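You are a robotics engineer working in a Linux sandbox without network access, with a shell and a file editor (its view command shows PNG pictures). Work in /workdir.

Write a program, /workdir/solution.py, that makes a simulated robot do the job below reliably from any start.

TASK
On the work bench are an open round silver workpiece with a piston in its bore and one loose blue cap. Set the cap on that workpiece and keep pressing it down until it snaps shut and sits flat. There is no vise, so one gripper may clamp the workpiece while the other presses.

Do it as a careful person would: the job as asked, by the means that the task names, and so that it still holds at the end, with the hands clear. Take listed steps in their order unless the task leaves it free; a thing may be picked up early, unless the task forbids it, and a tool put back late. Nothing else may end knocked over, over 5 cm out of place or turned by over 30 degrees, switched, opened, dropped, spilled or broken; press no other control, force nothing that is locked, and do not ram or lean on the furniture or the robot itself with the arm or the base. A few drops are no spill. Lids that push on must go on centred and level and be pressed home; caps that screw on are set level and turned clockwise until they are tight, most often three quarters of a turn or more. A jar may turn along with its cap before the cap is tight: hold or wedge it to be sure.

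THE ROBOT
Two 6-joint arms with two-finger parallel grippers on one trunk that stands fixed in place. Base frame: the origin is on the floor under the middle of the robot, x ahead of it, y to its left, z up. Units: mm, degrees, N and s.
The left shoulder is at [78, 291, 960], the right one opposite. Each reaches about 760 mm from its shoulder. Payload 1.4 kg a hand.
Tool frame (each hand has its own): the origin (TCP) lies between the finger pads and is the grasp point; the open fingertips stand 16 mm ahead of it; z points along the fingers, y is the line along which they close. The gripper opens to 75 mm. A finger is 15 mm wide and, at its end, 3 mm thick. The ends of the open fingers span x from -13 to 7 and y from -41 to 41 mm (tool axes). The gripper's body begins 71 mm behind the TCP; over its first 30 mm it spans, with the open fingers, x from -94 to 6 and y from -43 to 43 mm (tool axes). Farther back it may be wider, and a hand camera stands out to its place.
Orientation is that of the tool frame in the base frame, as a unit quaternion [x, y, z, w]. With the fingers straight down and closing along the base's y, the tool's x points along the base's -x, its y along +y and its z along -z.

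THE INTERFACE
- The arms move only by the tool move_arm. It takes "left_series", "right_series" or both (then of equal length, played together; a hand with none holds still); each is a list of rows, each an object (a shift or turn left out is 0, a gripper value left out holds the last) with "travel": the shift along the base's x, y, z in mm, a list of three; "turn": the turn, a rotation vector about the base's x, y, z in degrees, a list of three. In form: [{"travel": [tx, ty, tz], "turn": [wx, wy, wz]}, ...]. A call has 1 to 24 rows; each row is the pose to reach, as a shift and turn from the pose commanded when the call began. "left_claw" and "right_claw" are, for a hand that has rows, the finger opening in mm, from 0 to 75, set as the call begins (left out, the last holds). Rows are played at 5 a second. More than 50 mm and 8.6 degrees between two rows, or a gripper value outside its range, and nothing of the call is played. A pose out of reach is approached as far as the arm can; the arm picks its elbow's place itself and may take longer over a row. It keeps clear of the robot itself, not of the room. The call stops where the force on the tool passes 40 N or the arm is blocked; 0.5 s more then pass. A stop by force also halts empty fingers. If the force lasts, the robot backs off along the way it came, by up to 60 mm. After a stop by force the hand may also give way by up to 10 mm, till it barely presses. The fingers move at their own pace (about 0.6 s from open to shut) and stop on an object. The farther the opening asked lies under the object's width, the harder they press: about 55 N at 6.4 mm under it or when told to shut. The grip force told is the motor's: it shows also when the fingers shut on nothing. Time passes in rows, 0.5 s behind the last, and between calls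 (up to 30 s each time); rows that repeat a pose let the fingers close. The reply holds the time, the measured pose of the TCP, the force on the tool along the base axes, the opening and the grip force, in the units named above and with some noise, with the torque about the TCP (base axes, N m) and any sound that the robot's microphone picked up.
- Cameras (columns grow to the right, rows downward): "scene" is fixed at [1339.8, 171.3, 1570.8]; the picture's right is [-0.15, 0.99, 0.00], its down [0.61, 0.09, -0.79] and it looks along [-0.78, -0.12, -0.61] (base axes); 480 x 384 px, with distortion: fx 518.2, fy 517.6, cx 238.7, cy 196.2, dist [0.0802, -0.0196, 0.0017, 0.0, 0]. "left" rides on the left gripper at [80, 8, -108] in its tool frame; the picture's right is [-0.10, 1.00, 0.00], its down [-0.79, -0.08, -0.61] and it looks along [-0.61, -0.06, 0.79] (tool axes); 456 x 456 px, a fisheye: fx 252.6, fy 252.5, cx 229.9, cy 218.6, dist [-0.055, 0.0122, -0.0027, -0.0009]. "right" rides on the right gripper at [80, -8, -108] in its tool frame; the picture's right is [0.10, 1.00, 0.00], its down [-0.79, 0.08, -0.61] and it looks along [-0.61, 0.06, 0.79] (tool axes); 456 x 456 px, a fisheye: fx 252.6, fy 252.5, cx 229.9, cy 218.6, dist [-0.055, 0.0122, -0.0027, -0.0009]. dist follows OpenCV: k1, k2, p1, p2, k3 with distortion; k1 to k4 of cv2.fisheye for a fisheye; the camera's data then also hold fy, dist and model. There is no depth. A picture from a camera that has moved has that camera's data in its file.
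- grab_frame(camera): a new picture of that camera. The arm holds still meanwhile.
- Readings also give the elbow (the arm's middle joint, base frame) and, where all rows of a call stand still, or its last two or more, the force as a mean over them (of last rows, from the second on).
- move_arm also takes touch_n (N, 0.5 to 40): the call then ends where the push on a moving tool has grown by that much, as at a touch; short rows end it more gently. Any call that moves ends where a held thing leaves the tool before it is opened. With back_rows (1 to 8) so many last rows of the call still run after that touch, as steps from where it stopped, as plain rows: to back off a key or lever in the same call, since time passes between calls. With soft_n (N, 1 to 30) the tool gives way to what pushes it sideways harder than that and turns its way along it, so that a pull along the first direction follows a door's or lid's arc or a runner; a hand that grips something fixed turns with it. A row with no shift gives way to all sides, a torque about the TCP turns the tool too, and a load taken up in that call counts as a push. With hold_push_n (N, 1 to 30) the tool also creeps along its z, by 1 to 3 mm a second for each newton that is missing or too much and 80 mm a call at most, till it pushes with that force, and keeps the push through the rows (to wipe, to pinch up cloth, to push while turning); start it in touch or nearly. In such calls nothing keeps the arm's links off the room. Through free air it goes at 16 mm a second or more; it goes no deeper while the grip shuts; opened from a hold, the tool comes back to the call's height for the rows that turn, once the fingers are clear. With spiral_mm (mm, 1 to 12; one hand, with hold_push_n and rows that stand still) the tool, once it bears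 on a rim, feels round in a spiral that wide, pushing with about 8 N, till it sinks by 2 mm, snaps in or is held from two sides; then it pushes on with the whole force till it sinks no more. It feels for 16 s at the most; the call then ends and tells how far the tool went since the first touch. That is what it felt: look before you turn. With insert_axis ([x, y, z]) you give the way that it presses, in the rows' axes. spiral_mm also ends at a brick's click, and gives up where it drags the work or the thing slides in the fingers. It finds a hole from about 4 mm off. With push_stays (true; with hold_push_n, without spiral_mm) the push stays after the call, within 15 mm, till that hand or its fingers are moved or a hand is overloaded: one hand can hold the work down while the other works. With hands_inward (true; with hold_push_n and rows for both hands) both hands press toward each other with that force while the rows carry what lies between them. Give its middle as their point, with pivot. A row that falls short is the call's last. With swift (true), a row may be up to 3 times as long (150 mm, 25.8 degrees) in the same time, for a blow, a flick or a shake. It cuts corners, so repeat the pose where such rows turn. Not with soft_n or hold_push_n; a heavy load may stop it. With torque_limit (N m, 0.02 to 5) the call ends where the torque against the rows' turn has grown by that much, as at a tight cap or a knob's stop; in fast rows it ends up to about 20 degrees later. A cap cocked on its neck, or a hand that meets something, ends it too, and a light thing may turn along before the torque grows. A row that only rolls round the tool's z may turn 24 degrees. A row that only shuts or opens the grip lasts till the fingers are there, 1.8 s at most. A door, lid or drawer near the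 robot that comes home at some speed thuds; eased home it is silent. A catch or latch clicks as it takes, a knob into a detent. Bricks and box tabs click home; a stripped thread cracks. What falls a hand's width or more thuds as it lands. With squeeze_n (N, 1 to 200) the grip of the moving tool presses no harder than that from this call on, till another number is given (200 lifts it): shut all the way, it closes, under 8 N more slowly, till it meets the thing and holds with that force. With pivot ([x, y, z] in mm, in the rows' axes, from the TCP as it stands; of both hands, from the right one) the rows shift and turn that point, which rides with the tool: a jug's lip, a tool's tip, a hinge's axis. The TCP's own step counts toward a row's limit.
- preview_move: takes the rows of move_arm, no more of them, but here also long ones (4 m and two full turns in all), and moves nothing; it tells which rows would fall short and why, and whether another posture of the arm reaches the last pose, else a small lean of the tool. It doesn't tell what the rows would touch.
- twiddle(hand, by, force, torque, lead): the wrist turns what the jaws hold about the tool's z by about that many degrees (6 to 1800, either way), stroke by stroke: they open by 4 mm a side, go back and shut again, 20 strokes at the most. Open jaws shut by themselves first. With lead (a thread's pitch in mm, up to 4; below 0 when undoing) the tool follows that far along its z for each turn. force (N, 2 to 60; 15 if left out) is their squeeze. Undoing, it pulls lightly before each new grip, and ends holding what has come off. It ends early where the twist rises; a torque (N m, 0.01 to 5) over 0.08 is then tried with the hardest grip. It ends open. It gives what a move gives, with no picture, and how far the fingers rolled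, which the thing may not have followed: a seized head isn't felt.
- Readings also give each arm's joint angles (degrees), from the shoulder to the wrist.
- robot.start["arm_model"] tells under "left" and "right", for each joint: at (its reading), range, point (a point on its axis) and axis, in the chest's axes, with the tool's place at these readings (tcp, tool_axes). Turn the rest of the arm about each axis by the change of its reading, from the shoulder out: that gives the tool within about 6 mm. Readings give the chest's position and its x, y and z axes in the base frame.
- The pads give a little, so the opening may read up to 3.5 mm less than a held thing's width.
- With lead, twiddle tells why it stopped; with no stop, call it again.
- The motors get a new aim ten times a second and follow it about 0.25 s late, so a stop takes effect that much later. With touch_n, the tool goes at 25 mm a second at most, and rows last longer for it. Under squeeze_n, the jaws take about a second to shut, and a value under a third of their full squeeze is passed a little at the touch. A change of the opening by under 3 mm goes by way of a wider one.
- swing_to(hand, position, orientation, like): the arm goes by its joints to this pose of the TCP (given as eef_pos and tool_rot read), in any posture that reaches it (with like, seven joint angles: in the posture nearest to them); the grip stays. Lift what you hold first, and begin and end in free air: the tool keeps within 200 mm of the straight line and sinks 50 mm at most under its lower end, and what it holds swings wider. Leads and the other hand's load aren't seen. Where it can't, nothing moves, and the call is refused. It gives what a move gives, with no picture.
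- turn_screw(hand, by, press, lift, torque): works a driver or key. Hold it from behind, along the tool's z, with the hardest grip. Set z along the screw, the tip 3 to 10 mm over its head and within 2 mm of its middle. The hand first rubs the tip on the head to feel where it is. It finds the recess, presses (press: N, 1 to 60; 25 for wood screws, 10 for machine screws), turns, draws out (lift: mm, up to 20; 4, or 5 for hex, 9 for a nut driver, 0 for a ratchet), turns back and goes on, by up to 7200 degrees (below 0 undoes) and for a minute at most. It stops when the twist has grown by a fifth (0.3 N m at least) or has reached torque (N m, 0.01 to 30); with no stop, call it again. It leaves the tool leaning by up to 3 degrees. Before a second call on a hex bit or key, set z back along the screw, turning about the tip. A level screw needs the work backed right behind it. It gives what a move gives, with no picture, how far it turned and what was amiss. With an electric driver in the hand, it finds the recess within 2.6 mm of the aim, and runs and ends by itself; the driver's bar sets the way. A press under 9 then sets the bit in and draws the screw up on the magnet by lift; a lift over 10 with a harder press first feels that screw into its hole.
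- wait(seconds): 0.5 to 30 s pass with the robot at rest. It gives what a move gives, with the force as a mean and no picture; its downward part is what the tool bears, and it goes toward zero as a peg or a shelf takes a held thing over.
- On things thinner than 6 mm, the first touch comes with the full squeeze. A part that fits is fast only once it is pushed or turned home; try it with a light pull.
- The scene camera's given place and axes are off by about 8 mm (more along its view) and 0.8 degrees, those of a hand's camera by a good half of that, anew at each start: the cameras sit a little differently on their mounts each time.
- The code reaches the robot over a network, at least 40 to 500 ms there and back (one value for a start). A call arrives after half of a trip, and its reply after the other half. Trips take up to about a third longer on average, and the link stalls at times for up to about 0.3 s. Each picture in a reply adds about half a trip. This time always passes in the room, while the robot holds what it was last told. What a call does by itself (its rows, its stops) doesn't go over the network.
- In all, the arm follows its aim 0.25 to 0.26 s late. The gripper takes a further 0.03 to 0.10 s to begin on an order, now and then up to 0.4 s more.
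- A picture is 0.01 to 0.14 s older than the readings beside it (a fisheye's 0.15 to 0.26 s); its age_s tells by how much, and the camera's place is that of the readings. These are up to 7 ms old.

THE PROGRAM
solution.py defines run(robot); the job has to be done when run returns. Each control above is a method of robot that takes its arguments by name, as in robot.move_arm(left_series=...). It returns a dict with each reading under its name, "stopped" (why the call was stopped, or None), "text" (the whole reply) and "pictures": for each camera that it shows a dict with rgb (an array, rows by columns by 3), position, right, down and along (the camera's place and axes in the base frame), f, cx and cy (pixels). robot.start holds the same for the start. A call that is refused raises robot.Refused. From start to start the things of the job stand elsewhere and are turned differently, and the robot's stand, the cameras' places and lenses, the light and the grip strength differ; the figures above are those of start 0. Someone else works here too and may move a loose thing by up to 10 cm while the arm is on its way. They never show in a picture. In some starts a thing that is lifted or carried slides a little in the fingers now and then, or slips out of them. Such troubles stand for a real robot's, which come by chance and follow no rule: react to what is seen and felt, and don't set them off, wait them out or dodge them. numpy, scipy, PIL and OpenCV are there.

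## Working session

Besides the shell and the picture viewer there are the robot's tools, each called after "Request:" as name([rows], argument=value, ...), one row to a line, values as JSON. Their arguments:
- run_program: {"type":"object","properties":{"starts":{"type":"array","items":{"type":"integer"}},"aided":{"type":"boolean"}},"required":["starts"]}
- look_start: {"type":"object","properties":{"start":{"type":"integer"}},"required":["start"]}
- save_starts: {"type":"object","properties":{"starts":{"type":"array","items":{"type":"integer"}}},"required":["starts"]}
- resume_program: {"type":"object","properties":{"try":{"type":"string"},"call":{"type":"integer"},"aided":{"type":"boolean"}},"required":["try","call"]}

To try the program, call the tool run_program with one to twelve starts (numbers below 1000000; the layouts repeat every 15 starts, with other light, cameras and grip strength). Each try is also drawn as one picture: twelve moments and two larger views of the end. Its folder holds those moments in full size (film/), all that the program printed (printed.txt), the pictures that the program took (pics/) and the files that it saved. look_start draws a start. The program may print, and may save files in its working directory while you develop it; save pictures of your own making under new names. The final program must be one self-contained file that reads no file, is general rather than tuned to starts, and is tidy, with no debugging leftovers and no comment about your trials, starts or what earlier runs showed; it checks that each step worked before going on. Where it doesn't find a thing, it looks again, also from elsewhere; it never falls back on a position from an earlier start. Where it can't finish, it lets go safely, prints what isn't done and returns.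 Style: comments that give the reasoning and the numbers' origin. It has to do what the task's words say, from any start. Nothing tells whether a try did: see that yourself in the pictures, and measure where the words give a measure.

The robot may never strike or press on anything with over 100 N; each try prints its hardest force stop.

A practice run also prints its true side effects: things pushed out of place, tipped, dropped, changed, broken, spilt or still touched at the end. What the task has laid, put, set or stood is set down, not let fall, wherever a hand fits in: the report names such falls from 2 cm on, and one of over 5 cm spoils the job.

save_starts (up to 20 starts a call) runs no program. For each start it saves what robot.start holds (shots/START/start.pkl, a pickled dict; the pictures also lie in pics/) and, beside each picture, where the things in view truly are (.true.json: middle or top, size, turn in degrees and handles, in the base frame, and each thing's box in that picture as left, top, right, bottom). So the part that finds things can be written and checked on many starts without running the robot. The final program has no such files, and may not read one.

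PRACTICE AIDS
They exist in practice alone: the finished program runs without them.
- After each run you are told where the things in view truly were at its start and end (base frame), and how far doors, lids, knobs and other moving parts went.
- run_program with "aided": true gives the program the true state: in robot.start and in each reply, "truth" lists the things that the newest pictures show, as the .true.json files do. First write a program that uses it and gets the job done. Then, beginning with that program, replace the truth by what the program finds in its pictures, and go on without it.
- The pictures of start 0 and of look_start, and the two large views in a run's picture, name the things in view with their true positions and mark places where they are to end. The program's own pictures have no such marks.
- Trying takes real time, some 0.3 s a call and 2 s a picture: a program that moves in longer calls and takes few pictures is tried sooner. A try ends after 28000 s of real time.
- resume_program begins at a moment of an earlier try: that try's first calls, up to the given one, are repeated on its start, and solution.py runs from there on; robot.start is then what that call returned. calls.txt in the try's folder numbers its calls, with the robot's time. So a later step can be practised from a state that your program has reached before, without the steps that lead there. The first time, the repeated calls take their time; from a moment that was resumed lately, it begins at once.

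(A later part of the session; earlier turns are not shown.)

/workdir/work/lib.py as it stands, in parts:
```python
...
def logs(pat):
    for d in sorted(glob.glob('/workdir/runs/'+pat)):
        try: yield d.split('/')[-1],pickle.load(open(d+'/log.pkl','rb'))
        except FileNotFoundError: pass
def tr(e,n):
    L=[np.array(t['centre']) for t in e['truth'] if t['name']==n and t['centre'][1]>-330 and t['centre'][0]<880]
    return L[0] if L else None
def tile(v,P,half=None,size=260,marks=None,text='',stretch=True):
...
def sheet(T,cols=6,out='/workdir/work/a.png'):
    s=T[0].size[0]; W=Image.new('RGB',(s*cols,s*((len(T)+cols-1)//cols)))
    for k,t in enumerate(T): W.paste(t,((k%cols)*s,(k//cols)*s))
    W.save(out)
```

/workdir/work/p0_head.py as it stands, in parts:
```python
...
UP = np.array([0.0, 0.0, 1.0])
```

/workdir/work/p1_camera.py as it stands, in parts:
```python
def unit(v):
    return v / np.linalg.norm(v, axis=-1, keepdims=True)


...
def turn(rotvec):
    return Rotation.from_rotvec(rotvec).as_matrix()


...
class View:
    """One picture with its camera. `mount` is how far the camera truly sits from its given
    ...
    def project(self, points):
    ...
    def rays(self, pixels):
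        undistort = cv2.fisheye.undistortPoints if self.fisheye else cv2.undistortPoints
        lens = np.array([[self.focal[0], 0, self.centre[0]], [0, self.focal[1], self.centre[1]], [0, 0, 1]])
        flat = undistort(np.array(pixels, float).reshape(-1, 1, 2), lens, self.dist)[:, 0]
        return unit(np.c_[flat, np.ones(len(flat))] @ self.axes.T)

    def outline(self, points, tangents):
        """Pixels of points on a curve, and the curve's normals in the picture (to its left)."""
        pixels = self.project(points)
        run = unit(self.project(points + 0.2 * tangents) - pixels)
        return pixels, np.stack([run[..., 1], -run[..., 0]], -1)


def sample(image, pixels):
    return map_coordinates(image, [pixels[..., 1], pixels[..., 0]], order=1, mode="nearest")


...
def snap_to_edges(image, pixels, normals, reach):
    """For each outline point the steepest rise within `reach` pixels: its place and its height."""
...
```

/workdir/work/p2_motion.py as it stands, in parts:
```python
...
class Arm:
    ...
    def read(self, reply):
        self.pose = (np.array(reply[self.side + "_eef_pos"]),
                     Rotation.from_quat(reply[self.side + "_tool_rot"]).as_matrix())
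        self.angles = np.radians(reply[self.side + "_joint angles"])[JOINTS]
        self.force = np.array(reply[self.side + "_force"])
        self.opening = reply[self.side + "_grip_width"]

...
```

```bash
cd /workdir && d=$(ls -d runs/017*) && grep -E "^##" $d/dbg.txt | grep -v hover | cut -c1-200 | head -30; cat $d/printed.txt | tail -3
```

```text
## down (-4, 3) 3 off [-3.6  3.6 20. ] W [573.  50. 797.] capz 817.0 1 []
##   r [ 1.1  1.2  1.4  2.6  3.8  6.6  8.3 11.7] l [ 0.1  0.4  0.5  0.1  0.1  0.2 -0.1  0.1] z [-6.4 -6.9 -7.1 -7.8 -7.6 -7.6 -7.8 -7.7]
##   swept off [ 3.6  3.6 19. ] W [577.  53. 797.] capz 816.0 0 []
## down (-4, -2.5) 5 off [-2.5 -1.9 19. ] W [577.  53. 797.] capz 816.0 1 []
##   r [2.1 0.2 0.3 1.2 3.7 5.2 7.2 9.4] l [-0.3 -0.2  0.2 -0.3 -0.3 -0.3 -0.3 -0.4] z [-6.5 -7.2 -7.4 -7.6 -7.8 -7.7 -9.6 -9.6]
##   swept off [ 0.  0. 18.] W [582.  54. 797.] capz 815.0 0 []
## down (-4, 2) 4 off [-4.4  0.6 19. ] W [582.  54. 797.] capz 816.0 1 []
##   r [ 1.9 -0.9 -0.8  0.4  2.4  4.7  6.5  8.9] l [-0.2  0.5  0.3  0.1 -0.1 -0.5  0.3 -0. ] z [-6.5 -7.2 -7.4 -7.5 -7.6 -9.3 -9.5 -9.6]
##   swept off [ 1.4  0.3 18. ] W [584.  56. 797.] capz 815.0 0 []
## down (-4, -1.5) 4 off [-3.6  0.  19. ] W [584.  56. 797.] capz 816.0 0 []
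##   r [ 2.4  0.2  0.3  1.6  3.4  5.8  7.8 10.3] l [-0.1 -0.3 -0.1  0.1 -0.1 -0.3  0.1  0.1] z [-6.4 -7.3 -7.5 -7.3 -9.6 -9.6 -9.6 -9.7]
##   swept off [ 0.  0. 18.] W [588.  58. 797.] capz 815.0 0 []
## down (-4, 1) 4 off [-4.7 -1.6 20. ] W [588.  59. 797.] capz 817.0 0 []
##   r [ 2.  -1.1 -1.   0.9  2.5  5.   6.8  9. ] l [0.4 0.3 0.7 0.8 0.4 0.7 0.7 0.6] z [-6.4 -7.4 -7.4 -7.6 -7.6 -9.8 -9.5 -9.7]
##   swept off [ 0.6  0.8 18. ] W [591.  59. 797.] capz 815.0 1 []
## down (-4, 0) 4 off [-3.6  0.  20. ] W [588.  58. 797.] capz 817.0 0 []
##   r [ 1.8 -1.3 -1.2  1.9  2.7  4.   7.9  9.7] l [0.4 0.9 0.5 0.5 0.3 0.6 0.5 0.7] z [-6.4 -7.2 -7.7 -7.  -9.2 -9.1 -9.3 -9.8]
##   swept off [ 0.  0. 18.] W [592.  61. 797.] capz 815.0 0 []
## down (-4, -1) 4 off [ 0.  0. 16.] W [590.  60. 797.] capz 813.0 0 ['heard: snap']
##   r [2.2 1.7 1.8 2.6 3.5 3.8 3.9 7.1 7.3] l [-0.3 -0.6 -0.3 -0.2 -0.1 -0.1 -0.2 -0.1  0.2] z [ -9.8 -10.5 -10.6 -10.7 -10.8 -10.7 -10.8 -11.3 -10.9]
##   swept off [ 0.  0. 16.] W [595.  63. 797.] capz 813.0 0 ['heard: snap']
```

```bash
cd /workdir && cat > work/t9.py <<'E'
exec(open('/workdir/work/lib.py').read())
T=[]
for name,L in logs('009_start[0124]'):
    for e in L:
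        if e['tag'] in('look','Rover','Rnear','Lover','Lnear','nearcap') and e['name']!='scene':
            if e['tag'][0] in 'RL' and e['tag'][0].lower()!=e['name'][0]: continue
            if e['tag']=='nearcap' and e['name']!='right': continue
            im=Image.fromarray(e['pic']['rgb']).rotate(180).resize((304,304)); ImageDraw.Draw(im).text((2,2),name[4:]+' '+e['tag']+' '+e['name'],fill='yellow'); T.append(im)
print(len(T)); sheet(T[:20],5)
E
python3 work/t9.py
```

```text
28
```

View /workdir/work/a.png

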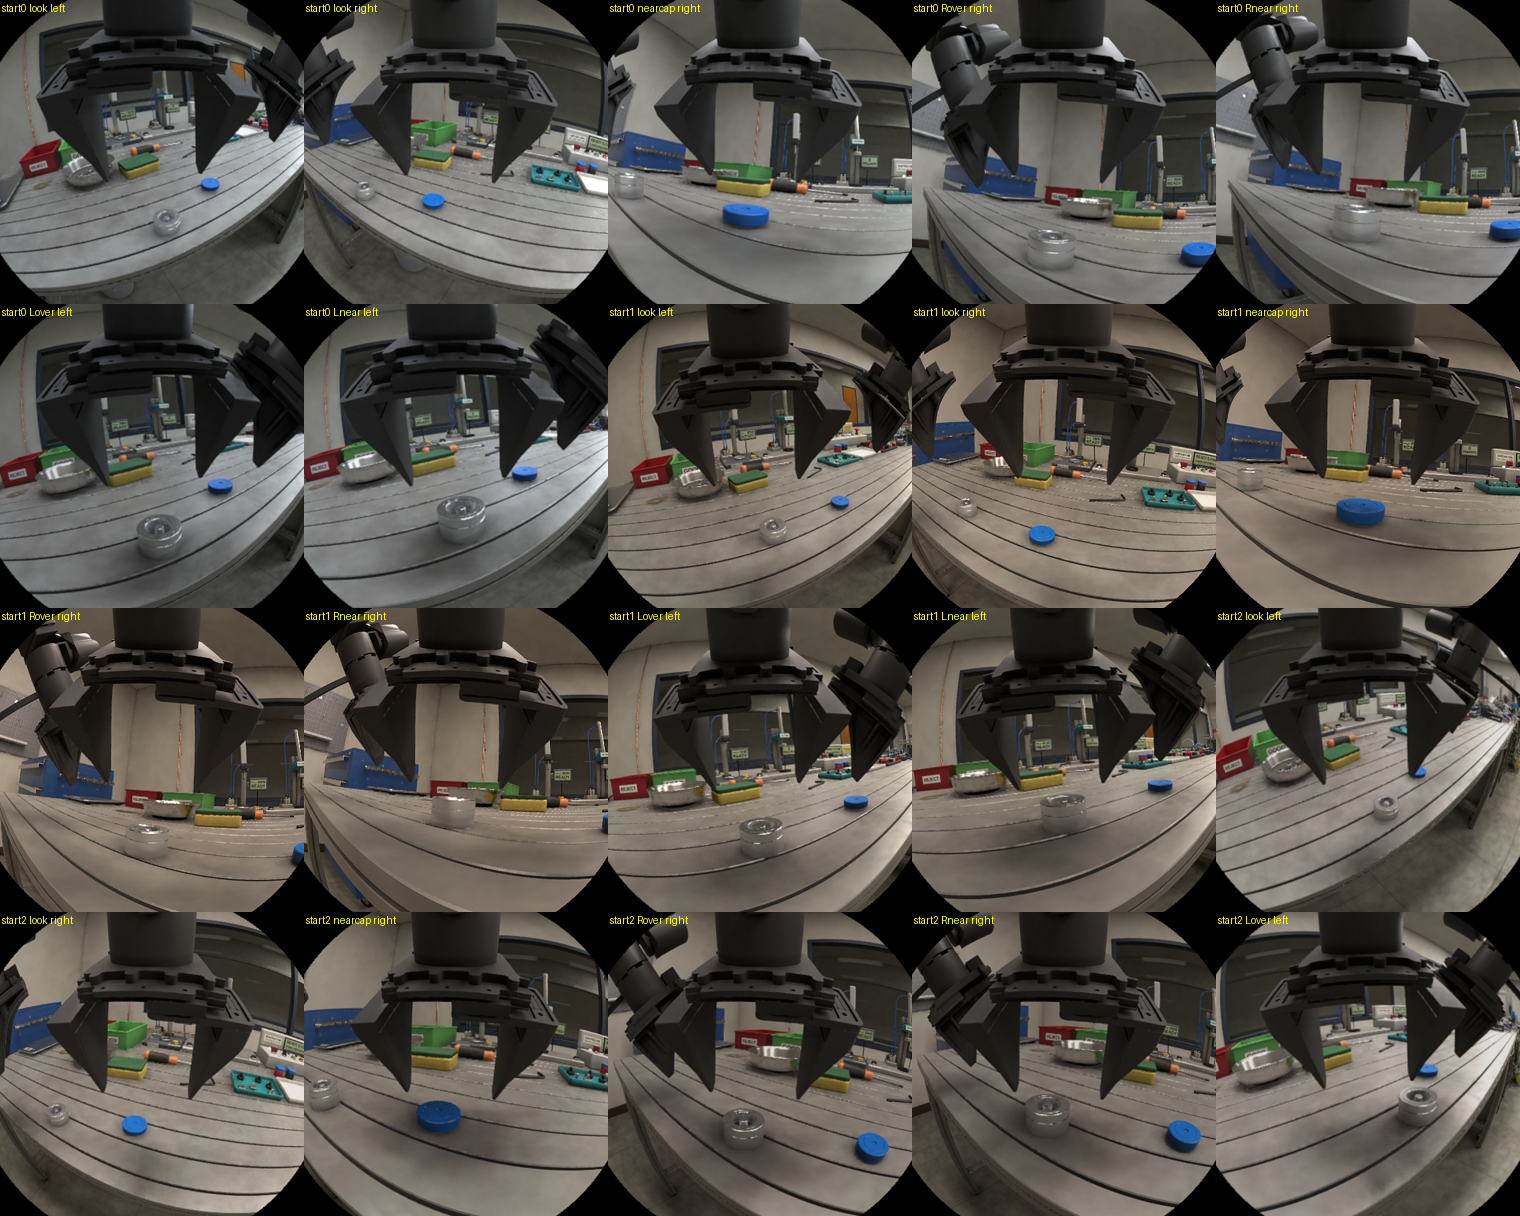

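```bash
cd /workdir && cat > work/t9.py <<'E'
exec(open('/workdir/work/lib.py').read())
T=[]
for name,L in logs('009_start*'):
    for e in L:
        if (e['tag'],e['name']) in(('look','left'),('Rnear','right'),('Lover','left'),('Lnear','left')):
            W=tr(e,'capped workpiece')
            if W is None: continue
            v=View(e['pic']); T.append(tile(v,W,int(46*252/np.linalg.norm(W-v.eye)),size=256,text=name[4:]+' '+e['tag']))
print(len(T)); sheet(T[:24],6)
E
python3 work/t9.py
```

```text
24
```

View /workdir/work/a.png

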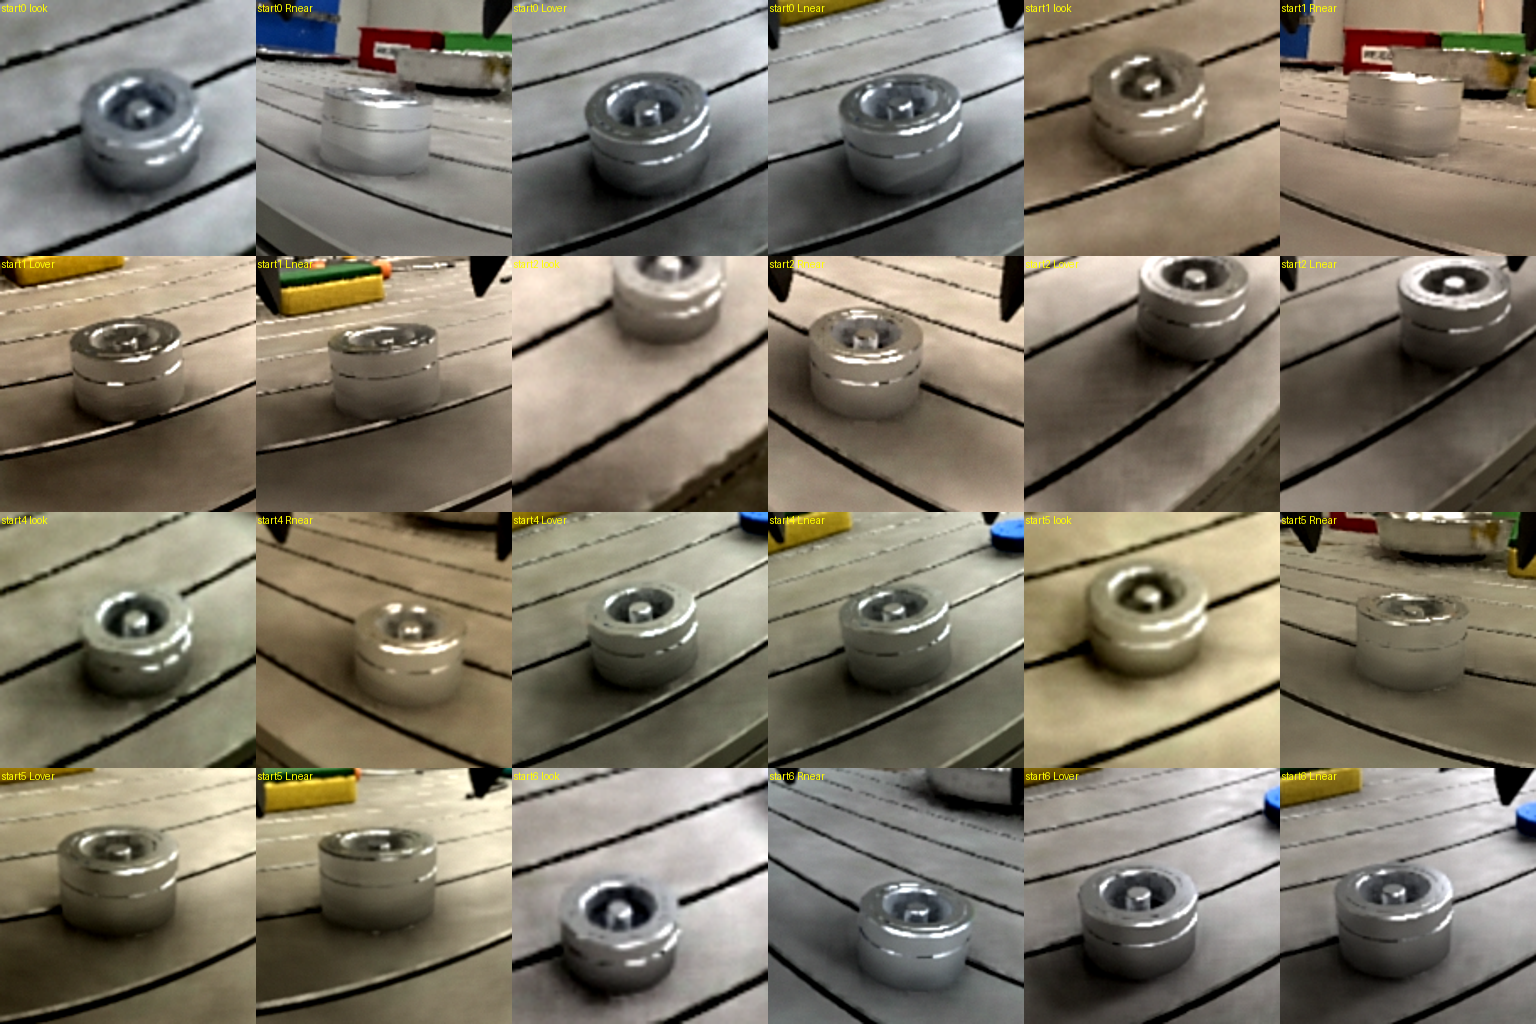

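```bash
cd /workdir && cat > work/p3_parts.py <<'E'


# ---------------------------------------------------------------- the two parts

# Both parts are 40 mm across. A part's place is the middle of its top; depths count down from there.
RADIUS = 20.0
DISC, CAP_HEIGHT, SPIGOT_RADIUS = 10.0, 13.0, 12.0      # the cap: a disc on a short spigot
WORK_HEIGHT = 25.0
EDGE = 0.2                       # the edges are broken, so outlines lie this far inside the corners


class Sighting:
    """A part as fitted to one picture, and how well the picture bears it out (0 to 1)."""

    def __init__(self, top, axis, quality):
        self.top, self.axis, self.quality = top, axis, quality


def facing(top, axis, eye):
    """Axes of a round part (as rows): toward the eye, sideways, and along its axis."""
    side = unit(np.cross(axis, eye - top))
    return np.stack([np.cross(side, axis), side, np.broadcast_to(axis, side.shape)], -2)


def arc(radius, depth, first, last, count):
    """Points and tangents of an arc, in a part's axes; angles in degrees from the near side."""
    angles = np.radians(first + (last - first) * (np.arange(count) + 0.5) / count)
    cos, sin, sense = np.cos(angles), np.sin(angles), np.sign(last - first)
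    return np.stack([np.c_[radius * cos, radius * sin, np.full(count, -depth)],
                     sense * np.c_[-sin, cos, np.zeros(count)]], 1)


def flanks(radius, upper, lower, distance, count):
    """The same for the two straight sides of a cylinder seen from that distance."""
    near = radius ** 2 / distance
    wide = np.sqrt(radius ** 2 - near ** 2)
    return np.array([[[near, side * wide, -depth], [0.0, 0.0, side]]
                     for side in (1, -1) for depth in np.linspace(upper, lower, count)])


def cylinder_outline(radius, upper, lower, eye, count):
    """Its outline against the background, anticlockwise as seen from `eye` (in the part's axes)."""
    end = np.degrees(np.arccos(radius / eye[0]))
    top = (end, 360 - end) if eye[2] > -upper else (end, -end)
    bottom = (-end, end) if eye[2] > -lower else (360 - end, end)
    return np.concatenate([arc(radius - EDGE, upper + EDGE, *top, count),
                           arc(radius - EDGE, lower - EDGE, *bottom, count),
                           flanks(radius, upper + 1.0, lower - 1.0, eye[0], count // 5)])


def cap_outline(eye):
    """The cap's outline: that of the disc and, where it shows below the disc, the spigot's."""
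    def crosses(points, radius, upper, lower):      # whether the line of sight meets that cylinder
        along = points[:, None] + np.linspace(-40, 40, 161)[:, None] * unit(points - eye)[:, None]
        return ((np.hypot(along[..., 0], along[..., 1]) < radius)
                & (along[..., 2] < -upper) & (along[..., 2] > -lower)).any(1)

    disc = cylinder_outline(RADIUS, 0.0, DISC, eye, 40)
    spigot = cylinder_outline(SPIGOT_RADIUS, DISC - 1.0, CAP_HEIGHT, eye, 20)
    return np.concatenate([disc[~crosses(disc[:, 0], SPIGOT_RADIUS + 1.0, DISC - 1.0, CAP_HEIGHT)],
                           spigot[~crosses(spigot[:, 0], RADIUS, 0.0, DISC + 0.5)]])


def blue_mask(view):
    """The cap's (B-R)/(B+R) is 0.5 or more, that of grey metal under 0.15 in any light."""
    red, blue = view.rgb[..., 0], view.rgb[..., 2]
    return (blue - red) / (blue + red + 20) > 0.3


def fit_cap(view, top, axis=UP, firmness=1.0):
    """Fit the cap's outline to the blue edges near a guess. Its known size gives the distance.
    `firmness` is how hard the axis is held to the guess."""
    drab = gaussian_filter(view.rgb[..., 0] - view.rgb[..., 2], 0.5)
    scale = view.focal[0] / np.linalg.norm(top - view.eye)        # pixels a mm
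    guess = axis
    for reach in (5 * scale + 1, 3 * scale + 1, 2.5, 1.5):
        axes = facing(top, axis, view.eye)
        eye = axes @ (view.eye - top)
        if not 2 * RADIUS < eye[0] < 3000:
            return Sighting(top, axis, 0.0)
        points, tangents = np.moveaxis(cap_outline(eye) @ axes, 1, 0)
        pixels, normals = view.outline(top + points, tangents)
        edges, height = snap_to_edges(drab, pixels, -normals, reach)
        weight = np.clip(height / (0.6 * max(np.median(height), 5.0)), 0, 1) ** 2

        def misfit(p):
            tip = turn(p[3:] @ axes[:2])
            miss = ((view.project(top + p[:3] + points @ tip.T) - edges) * normals).sum(1)
            return np.r_[weight * miss, 8 * firmness * (tip @ axis - guess)]

        fit = least_squares(misfit, np.zeros(5), loss="soft_l1", f_scale=0.3, x_scale=[1, 1, 1, 0.03, 0.03])
        top, axis = top + fit.x[:3], turn(fit.x[3:] @ axes[:2]) @ axis
    agrees = (np.abs(fit.fun[:-3]) < 0.8) & (weight > 0.4)
    inside = sample(blue_mask(view).astype(float), (pixels + 2 * pixels.mean(0)) / 3).mean()
    return Sighting(top, axis, agrees.mean() * inside)


def find_caps(view):
    """Every blue patch that has the cap's outline."""
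    count, labels, stats, middles = cv2.connectedComponentsWithStats(blue_mask(view).astype(np.uint8))
    found = []
    for i in range(1, count):
        if not 40 < stats[i, cv2.CC_STAT_AREA] < 12000:
            continue
        ray = view.rays(middles[i])[0]
        across = view.rays(np.argwhere(labels == i)[:, ::-1]) @ unit(np.cross(ray, UP))
        distance = 2 * RADIUS / (np.ptp(across) + 1 / view.focal[0])
        found.append(fit_cap(view, view.eye + ray * distance + UP * DISC / 2, firmness=distance / 150))
    return [cap for cap in found if cap.quality > 0.7]
E
cat > work/t10.py <<'E'
exec(open('/workdir/work/lib.py').read())
T=[]
for name,L in logs('009_start*'):
    for e in L:
        C=tr(e,'cap')
        if C is None: continue
        v=View(e['pic']); t=time.time(); F=find_caps(v); t=time.time()-t
        C=C+UP*6.5
        if e['tag'] in('start','look','overcap','nearcap'):
          print(name[4:],e['tag'],e['name'],'d %d'%np.linalg.norm(C-v.eye),'%.1fs'%t,*[(np.round(f.top-C).astype(int).tolist(),np.round(np.degrees(f.axis[:2]),1).tolist(),round(f.quality,2)) for f in F])
E
python3 work/t10.py | cut -c1-190 | head -70
```

```text
start0 look scene d 1017 0.1s ([-59, -8, -47], [-6.3, -2.2], np.float64(1.0))
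start0 look left d 361 0.0s ([17, -23, -5], [9.4, -5.0], np.float64(1.0))
start0 look right d 302 0.2s ([67, 594, -446], [0.0, -0.2], np.float64(0.81)) ([10, 4, -13], [1.4, -0.9], np.float64(0.93)) ([420, -474, -2], [-0.3, -0.4], np.float64(1.0)) ([415, -409, -3],
start0 overcap left d 355 0.1s ([283, 839, -717], [-0.0, -0.2], np.float64(0.86)) ([12, -27, 8], [-1.0, 2.5], np.float64(0.78)) ([387, -65, 166], [10.6, 0.3], np.float64(0.74))
start0 overcap right d 143 0.1s ([6, 7, -5], [0.6, -0.1], np.float64(0.92))
start0 nearcap right d 138 0.1s ([6, 7, -5], [0.4, -0.1], np.float64(0.84))
start1 look scene d 762 0.0s ([-8, -9, -24], [-6.2, -6.9], np.float64(1.0))
start1 look left d 349 0.0s ([27, -29, -6], [6.9, -8.2], np.float64(0.99))
start1 look right d 259 0.2s ([4, 0, -2], [-1.0, -0.5], np.float64(0.98)) ([281, -292, -19], [6.2, -10.5], np.float64(0.8)) ([457, -291, -70], [5.2, 5.1], np.float64(0.96)) ([572, -268, -123
start1 overcap left d 359 0.1s ([13, -16, 4], [-1.1, 1.6], np.float64(0.88))
start1 overcap right d 144 0.1s ([0, 1, 3], [-0.8, -0.3], np.float64(0.97))
start1 nearcap right d 140 0.1s ([0, 1, 3], [-0.8, -0.2], np.float64(1.0))
start2 start scene d 748 0.0s ([-11, -25, -34], [-5.8, -11.4], np.float64(1.0))
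start2 start left d 589 0.0s
start2 start right d 459 0.1s ([22, 18, -7], [8.0, -2.1], np.float64(1.0)) ([434, -451, 18], [-0.1, -0.3], np.float64(0.99))
start2 look scene d 748 0.0s ([-11, -25, -34], [-6.2, -11.2], np.float64(1.0))
start2 look left d 367 0.0s ([195, -270, -94], [0.3, 15.7], np.float64(0.8))
start2 look right d 265 0.2s ([11, 9, -2], [-0.4, -3.2], np.float64(0.88)) ([410, -454, 31], [-2.3, -0.4], np.float64(1.0)) ([423, -401, 25], [-2.7, -0.2], np.float64(1.0))
start2 overcap left d 367 0.0s ([17, -31, 41], [-6.3, 1.7], np.float64(1.0))
start2 overcap right d 155 0.1s ([3, 11, 1], [-2.4, -0.7], np.float64(1.0)) ([615, -472, -66], [-15.7, 7.0], np.float64(1.0))
start2 nearcap right d 147 0.0s ([2, 11, 1], [-2.3, -0.6], np.float64(1.0))
start4 start scene d 739 0.0s ([-29, -37, -15], [-7.5, -7.9], np.float64(1.0))
start4 start left d 523 0.1s
start4 start right d 472 0.1s ([20, 14, -40], [9.6, -4.0], np.float64(1.0))
start4 look scene d 739 0.0s ([-29, -38, -16], [-7.9, -7.3], np.float64(1.0))
start4 look left d 369 0.0s ([28, -31, -23], [10.9, -6.3], np.float64(1.0))
start4 look right d 266 0.2s ([7, -4, -18], [2.6, 0.4], np.float64(0.97)) ([267, -272, -23], [4.9, -10.1], np.float64(0.82)) ([467, -275, -103], [0.0, 9.6], np.float64(0.93)) ([556, -247, -1
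start4 overcap left d 364 0.1s ([21, -24, -1], [2.3, 2.2], np.float64(0.87))
start4 overcap right d 155 0.1s ([10, -3, -11], [1.4, 2.7], np.float64(0.99))
start4 nearcap right d 147 0.1s ([10, -3, -12], [1.5, 2.9], np.float64(1.0))
start5 start scene d 640 0.0s ([-13, -5, -13], [-12.4, 1.4], np.float64(0.96))
start5 start left d 623 0.1s
start5 start right d 515 0.1s ([33, 28, -30], [12.6, -8.6], np.float64(0.99))
start5 look scene d 640 0.0s ([-12, -5, -11], [-11.6, 0.2], np.float64(0.94))
start5 look left d 331 0.0s ([5, -20, -5], [1.2, -11.5], np.float64(1.0))
start5 look right d 260 0.2s ([6, 2, -8], [-0.1, -0.4], np.float64(0.97)) ([277, -271, -16], [2.5, -10.5], np.float64(0.84)) ([415, -260, -61], [2.0, 10.9], np.float64(0.87)) ([536, -247, -1
start5 overcap left d 338 0.0s
start5 overcap right d 154 0.1s ([5, 2, -4], [-0.3, 1.3], np.float64(1.0)) ([-52, 82, 78], [-4.5, -2.5], np.float64(0.71))
start5 nearcap right d 146 0.1s ([4, 2, -4], [-0.2, 1.4], np.float64(1.0)) ([-51, 81, 70], [-3.4, -2.2], np.float64(0.81))
start6 start scene d 665 0.0s ([1, 14, -8], [-0.2, -1.0], np.float64(0.97))
start6 start left d 536 0.1s
start6 start right d 517 0.2s ([7, -15, -49], [13.4, -2.3], np.float64(1.0)) ([-226, 91, 264], [-7.1, 2.4], np.float64(0.76))
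start6 look scene d 665 0.0s ([2, 14, -8], [-0.2, -0.9], np.float64(0.97))
start6 look left d 365 0.0s ([3, -6, -24], [5.3, -12.3], np.float64(0.97))
start6 look right d 263 0.2s ([-3, -6, -23], [5.6, -0.8], np.float64(0.9)) ([390, -474, -34], [3.3, 0.3], np.float64(0.82)) ([404, -423, -43], [2.2, 0.4], np.float64(1.0)) ([911, 233, -27], 
start6 overcap left d 360 0.1s ([74, 494, 102], [3.3, -1.1], np.float64(0.8))
start6 overcap right d 155 0.2s ([2, -3, -16], [5.0, 0.5], np.float64(1.0)) ([651, -524, -170], [-7.7, 13.8], np.float64(0.96)) ([297, -250, -36], [10.5, -0.1], np.float64(0.74))
start6 nearcap right d 146 0.1s ([2, -3, -16], [5.1, 1.0], np.float64(0.97))
```

```bash
cd /workdir && sed -i 's|firmness=distance / 150))|firmness=(distance / 150) ** 3))|' work/p3_parts.py && cat > work/t10.py <<'E'
exec(open('/workdir/work/lib.py').read())
import json
for s in range(20):
    S=pickle.load(open(f'/workdir/shots/{s}/start.pkl','rb')); C=None
    for f in glob.glob(f'/workdir/shots/{s}/pics/*.true.json'):
        J=json.load(open(f)); J=J if isinstance(J,list) else J.get('things',J)
        c=tr(dict(truth=J),'cap'); C=c if c is not None else C
    out=[]
    for n,p in S['pictures'].items():
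        v=View(p)
        for f in find_caps(v):
            if min(np.hypot(f.top[0]-60,abs(f.top[1])-300),9999)<850:
                out.append('%s%s%.2f'%(n[0],np.round(f.top-(C+UP*6.5 if C is not None else 0)).astype(int).tolist(),f.quality))
    print(s,C,*out)
E
python3 work/t10.py | cut -c1-190 | head -70
```

```text
0 None s[637, -42, 733]1.00 r[348, 59, 1077]0.73
1 None s[698, -93, 761]1.00 r[783, -67, 747]1.00
2 [ 610. -130.  791.] r[31, 21, -15]0.93
3 [610. -80. 791.] r[52, 8, -46]0.92
4 [610. -80. 791.] s[-36, -45, -34]1.00 r[36, 16, -53]0.99
5 [ 660. -130.  791.] s[-18, -3, -23]0.84
6 [610. -80. 791.] s[2, 12, -6]0.97 r[28, -11, -71]0.81 r[-226, 91, 264]0.76
7 [660. -80. 791.] s[-9, 24, -14]0.93 r[61, 35, 12]0.96 r[-302, 92, 276]0.74
8 [660. -80. 791.] s[-36, -54, -40]0.74 r[75, 20, -49]1.00 r[-296, 87, 260]0.77
9 [ 660. -130.  791.] r[70, 34, -39]0.90
10 [ 710. -130.  791.] s[-17, -11, -37]1.00 r[-313, 161, 255]0.80
11 None s[688, -131, 745]0.76 r[789, -66, 762]1.00 r[345, 44, 1085]0.71
12 [610. -80. 791.] s[-21, -17, -31]0.94 r[43, 11, -43]0.90 r[-237, 114, 253]0.75
13 [660. -80. 791.] s[-22, -54, -66]0.84 r[81, 1, -93]0.75
14 [660. -80. 791.] s[-6, -11, -1]0.94 r[53, -14, -19]1.00
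15 None s[701, -33, 766]1.00 r[756, -17, 759]0.96
16 [710. -80. 791.] s[-90, -32, -62]1.00
17 [ 610. -130.  791.] s[-32, -30, -48]1.00 r[50, 19, -23]1.00 r[-270, 112, 268]0.74
18 [610. -80. 791.] r[48, 4, -43]0.78
19 [610. -80. 791.] s[-17, -20, -16]0.92 r[62, 14, -76]0.88
```

```bash
cd /workdir && cat > work/t11.py <<'E'
exec(open('/workdir/work/lib.py').read())
import re
src=open('/workdir/work/p3_parts.py').read()
for label,expr in (('plain','view.rgb[..., 0] - view.rgb[..., 2]'),('lin','255*((view.rgb[..., 0]/255)**2.2 - (view.rgb[..., 2]/255)**2.2)*2'),('linR','255*((view.rgb[..., 0]/255)**2.2)*3'),('R','view.rgb[..., 0]')):
    exec(src.replace('view.rgb[..., 0] - view.rgb[..., 2], 0.5',expr+', 0.5'))
    rows=[]
    for name,L in logs('009_start*'):
        D={}
        for e in L:
            C=tr(e,'cap')
            if C is None or e['tag'] not in('start','look','overcap','nearcap') or e['name']=='left': continue
            v=View(e['pic']); C=C+UP*6.5; F=[f for f in find_caps(v) if np.linalg.norm(f.top-C)<130]
            if F: D[e['tag'],e['name']]=(F[0],v,C)
        if ('nearcap','right') not in D: continue
        n,vn,C=D['nearcap','right']; r=[]
        for k in (('start','right'),('look','right'),('overcap','right'),('look','scene')):
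            if k not in D: r.append(np.nan); continue
            f,v,_=D[k]; r.append((f.top-(C if k[1]=='scene' else n.top))@unit(f.top-v.eye))
        f,v,_=D['overcap','right']; a,b=unit(f.top-v.eye),unit(n.top-vn.eye)
        s=np.linalg.lstsq(np.c_[a,-b],vn.eye-v.eye,rcond=None)[0]
        rows.append(r+[np.linalg.norm(n.top-vn.eye)-s[1],np.degrees(n.axis[0]),n.quality])
    print(label); print(np.array(rows).T)
E
python3 work/t11.py | cut -c1-190 | head -70
```

```text
plain
[[  nan   nan  34.1  48.    nan  54.8]
 [  5.6   4.6   5.8   3.1   4.2   1.7]
 [ -0.5   0.1   0.6  -0.3   0.4   0.6]
 [101.5  41.1   nan  59.5  17.9  12.2]
 [  0.5  -0.8 -13.7 -20.4   3.9   6.7]
 [  0.4  -0.8  -2.3   1.5  -0.2   5.1]
 [  0.8   1.    1.    1.    1.    1. ]]
lin
[[  nan   nan  65.   89.8   nan 106.3]
 [ 28.4  23.6  20.1  14.5  17.2  12.8]
 [  0.3   0.1   0.3  -0.2   0.    0.8]
 [  nan  63.2   nan  86.5   nan   nan]
 [ -1.4  -3.  -14.4 -19.5   4.7   8.4]
 [  0.6  -0.5  -3.    1.3  -0.9   5. ]
 [  0.8   0.8   0.8   0.8   0.8   0.8]]
linR
[[  nan -18.2  -7.4 -13.9  -6. ]
 [ -5.5  -3.3  -5.8  -3.9  -6.7]
 [ -0.6   0.   -1.    0.1  -1. ]
 [  nan   nan  -3.8   nan -54.6]
 [ -1.6 -17.3 -53.    4.   23.6]
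 [ -4.   -3.5  -4.4  -0.8   2.1]
 [  0.8   1.    0.8   0.9   0.8]]
R
[[  nan   nan  -0.6  22.7   7.1  22.1]
 [  1.5   0.7   0.3   0.3  -0.6  -2.2]
 [ -0.4   0.    0.1  -0.2   0.3   0.1]
 [ -4.6  -9.4   1.9   9.3 -10.7 -22.7]
 [ -0.3  -1.7 -14.9 -19.8   4.9   5.7]
 [ -4.1  -1.3  -3.3   1.1  -0.8   4.8]
 [  0.9   0.9   1.    1.    1.    0.9]]
```

```bash
cd /workdir && cat > work/slots.py <<'E'
# offline only: true camera attitude from the bench's slots
from scipy.optimize import minimize
def slot_fit(v,top,axis,C):
    """returns rotation E (believed->true) , true camera eye, score"""
    g=np.log(v.grey+10); 
    from scipy.ndimage import grey_closing
    ridge=np.clip(grey_closing(g,size=(9,9))-g,0,.5)
    E0=Rotation.align_vectors([UP],[axis])[0].as_matrix()
    ys=np.arange(-170,171,5.)
    def pts(p):
        X,Y=np.meshgrid(p[4]+50*np.arange(-2,3),ys); P=np.c_[X.ravel(),Y.ravel(),np.full(X.size,-13+p[3])]
        P=P[(P[:,0]>-92)&(np.hypot(P[:,0],P[:,1])>0)] if False else P
        return top+P@(turn(np.radians(p[:3]))@E0)
    def sc(p,im):
        u=v.project(pts(p)); ok=(np.hypot(*(u-v.centre).T)<235)&(u>1).all(1)&(u<454).all(1)
        return -(sample(im,u)*ok).mean()
    im=gaussian_filter(ridge,1.5); best=[]
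    for yaw in np.arange(-6,6.1,1.5):
        for x0 in np.arange(-25,25,2.):
            for pit in (-3,0,3): p=np.array([0,pit,yaw,0,x0]); best.append((sc(p,im),p))
    best.sort(key=lambda b:b[0]); R=[]
    for _,p in best[:5]:
        for s in (1.5,.6):
            im=gaussian_filter(ridge,s); r=minimize(sc,p,args=(im,),method='Nelder-Mead',options=dict(initial_simplex=p+np.r_[np.zeros((1,5)),np.diag([1,1,1,2,2.])]*s/1.5,xatol=.02,fatol=1e-5)); p=r.x
        R.append((r.fun,p))
    f,p=min(R,key=lambda b:b[0])
    return turn(np.radians(p[:3]))@E0,p,-f,v.project(pts(p))
E
cat > work/t11.py <<'E'
exec(open('/workdir/work/lib.py').read()); exec(open('/workdir/work/slots.py').read())
T=[];G={}
for name,L in logs('009_start*'):
    for e in L:
        C=tr(e,'cap')
        if C is None or e['tag'] not in('look','overcap','nearcap') or e['name']!='right': continue
        v=View(e['pic']); C=C+UP*6.5; f=[f for f in find_caps(v) if np.linalg.norm(f.top-C)<130][0]
        E,p,s,u=slot_fit(v,f.top,f.axis,C); G[name,e['tag']]=E
        print(name[4:],e['tag'],p,'%.2f'%s,'true up',np.degrees(E[2,:2]),'cap axis',np.degrees(f.axis[:2]))
        if e['tag']!='overcap': T.append(tile(v,f.top,200,size=380,marks=[(u,'red')]))
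pickle.dump(G,open('/workdir/work/trueE.pkl','wb')); sheet(T[:8],4)
E
python3 work/t11.py | cut -c1-190 | head -70
```

```text
start0 look [ 0.3 -0.8  0.2  7.2 10.5] 0.33 true up [1.2 0.1] cap axis [ 0.4 -0.2]
start0 overcap [ 0.1  1.8 -0.1 -1.9 21.6] 0.18 true up [-1.2 -0. ] cap axis [ 0.6 -0.1]
start0 nearcap [ 0.6  4.8  0.8 -0.7 22.4] 0.17 true up [-4.4  0.6] cap axis [ 0.4 -0.1]
start1 look [ 0.2 -0.2 -0.5  2.9 15.7] 0.38 true up [-0.5 -0.1] cap axis [-0.8 -0.3]
start1 overcap [ 0.2  0.6 -0.6 -1.2 20.1] 0.20 true up [-1.4 -0. ] cap axis [-0.8 -0.3]
start1 nearcap [ 0.1  1.2 -0.7 -1.5 21.1] 0.18 true up [-1.9 -0.1] cap axis [-0.8 -0.2]
start2 look [ 0.6  2.3 -0.7  2.3 16.5] 0.39 true up [-3.2 -0.8] cap axis [-0.9 -1.4]
start2 overcap [-0.2  1.  -0.9 -0.5 19.4] 0.30 true up [-3.4 -0.9] cap axis [-2.4 -0.7]
start2 nearcap [-0.3  1.  -0.9 -0.6 19.7] 0.28 true up [-3.3 -0.9] cap axis [-2.3 -0.6]
start4 look [ 1.9  0.6 -3.5  4.6 14.4] 0.32 true up [1.4 2. ] cap axis [2.  0.1]
start4 overcap [-0.3  0.9 -3.8 -0.8 19.5] 0.24 true up [0.5 2.3] cap axis [1.4 2.7]
start4 nearcap [-0.4  0.7 -3.7 -0.2 18.9] 0.23 true up [0.8 2.5] cap axis [1.5 2.9]
start5 look [ 1.   0.2 -3.4  4.1 15.3] 0.40 true up [-0.3  0.8] cap axis [-0.1 -0.1]
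start5 overcap [ 0.   0.5 -3.3  0.1 18.7] 0.29 true up [-0.8  1.3] cap axis [-0.3  1.3]
start5 nearcap [ 0.1  0.6 -3.1 -0.1 18.8] 0.27 true up [-0.8  1.5] cap axis [-0.2  1.4]
start6 look [ 1.  -0.4  0.4  4.5 14.7] 0.37 true up [5.  0.8] cap axis [ 4.6 -0.2]
start6 overcap [ 0.4  0.1  0.   1.1 17.3] 0.27 true up [4.9 0.9] cap axis [5.  0.5]
start6 nearcap [-0.3  0.4 -0.4 -0.  18.7] 0.26 true up [4.8 0.7] cap axis [5.1 1. ]
```

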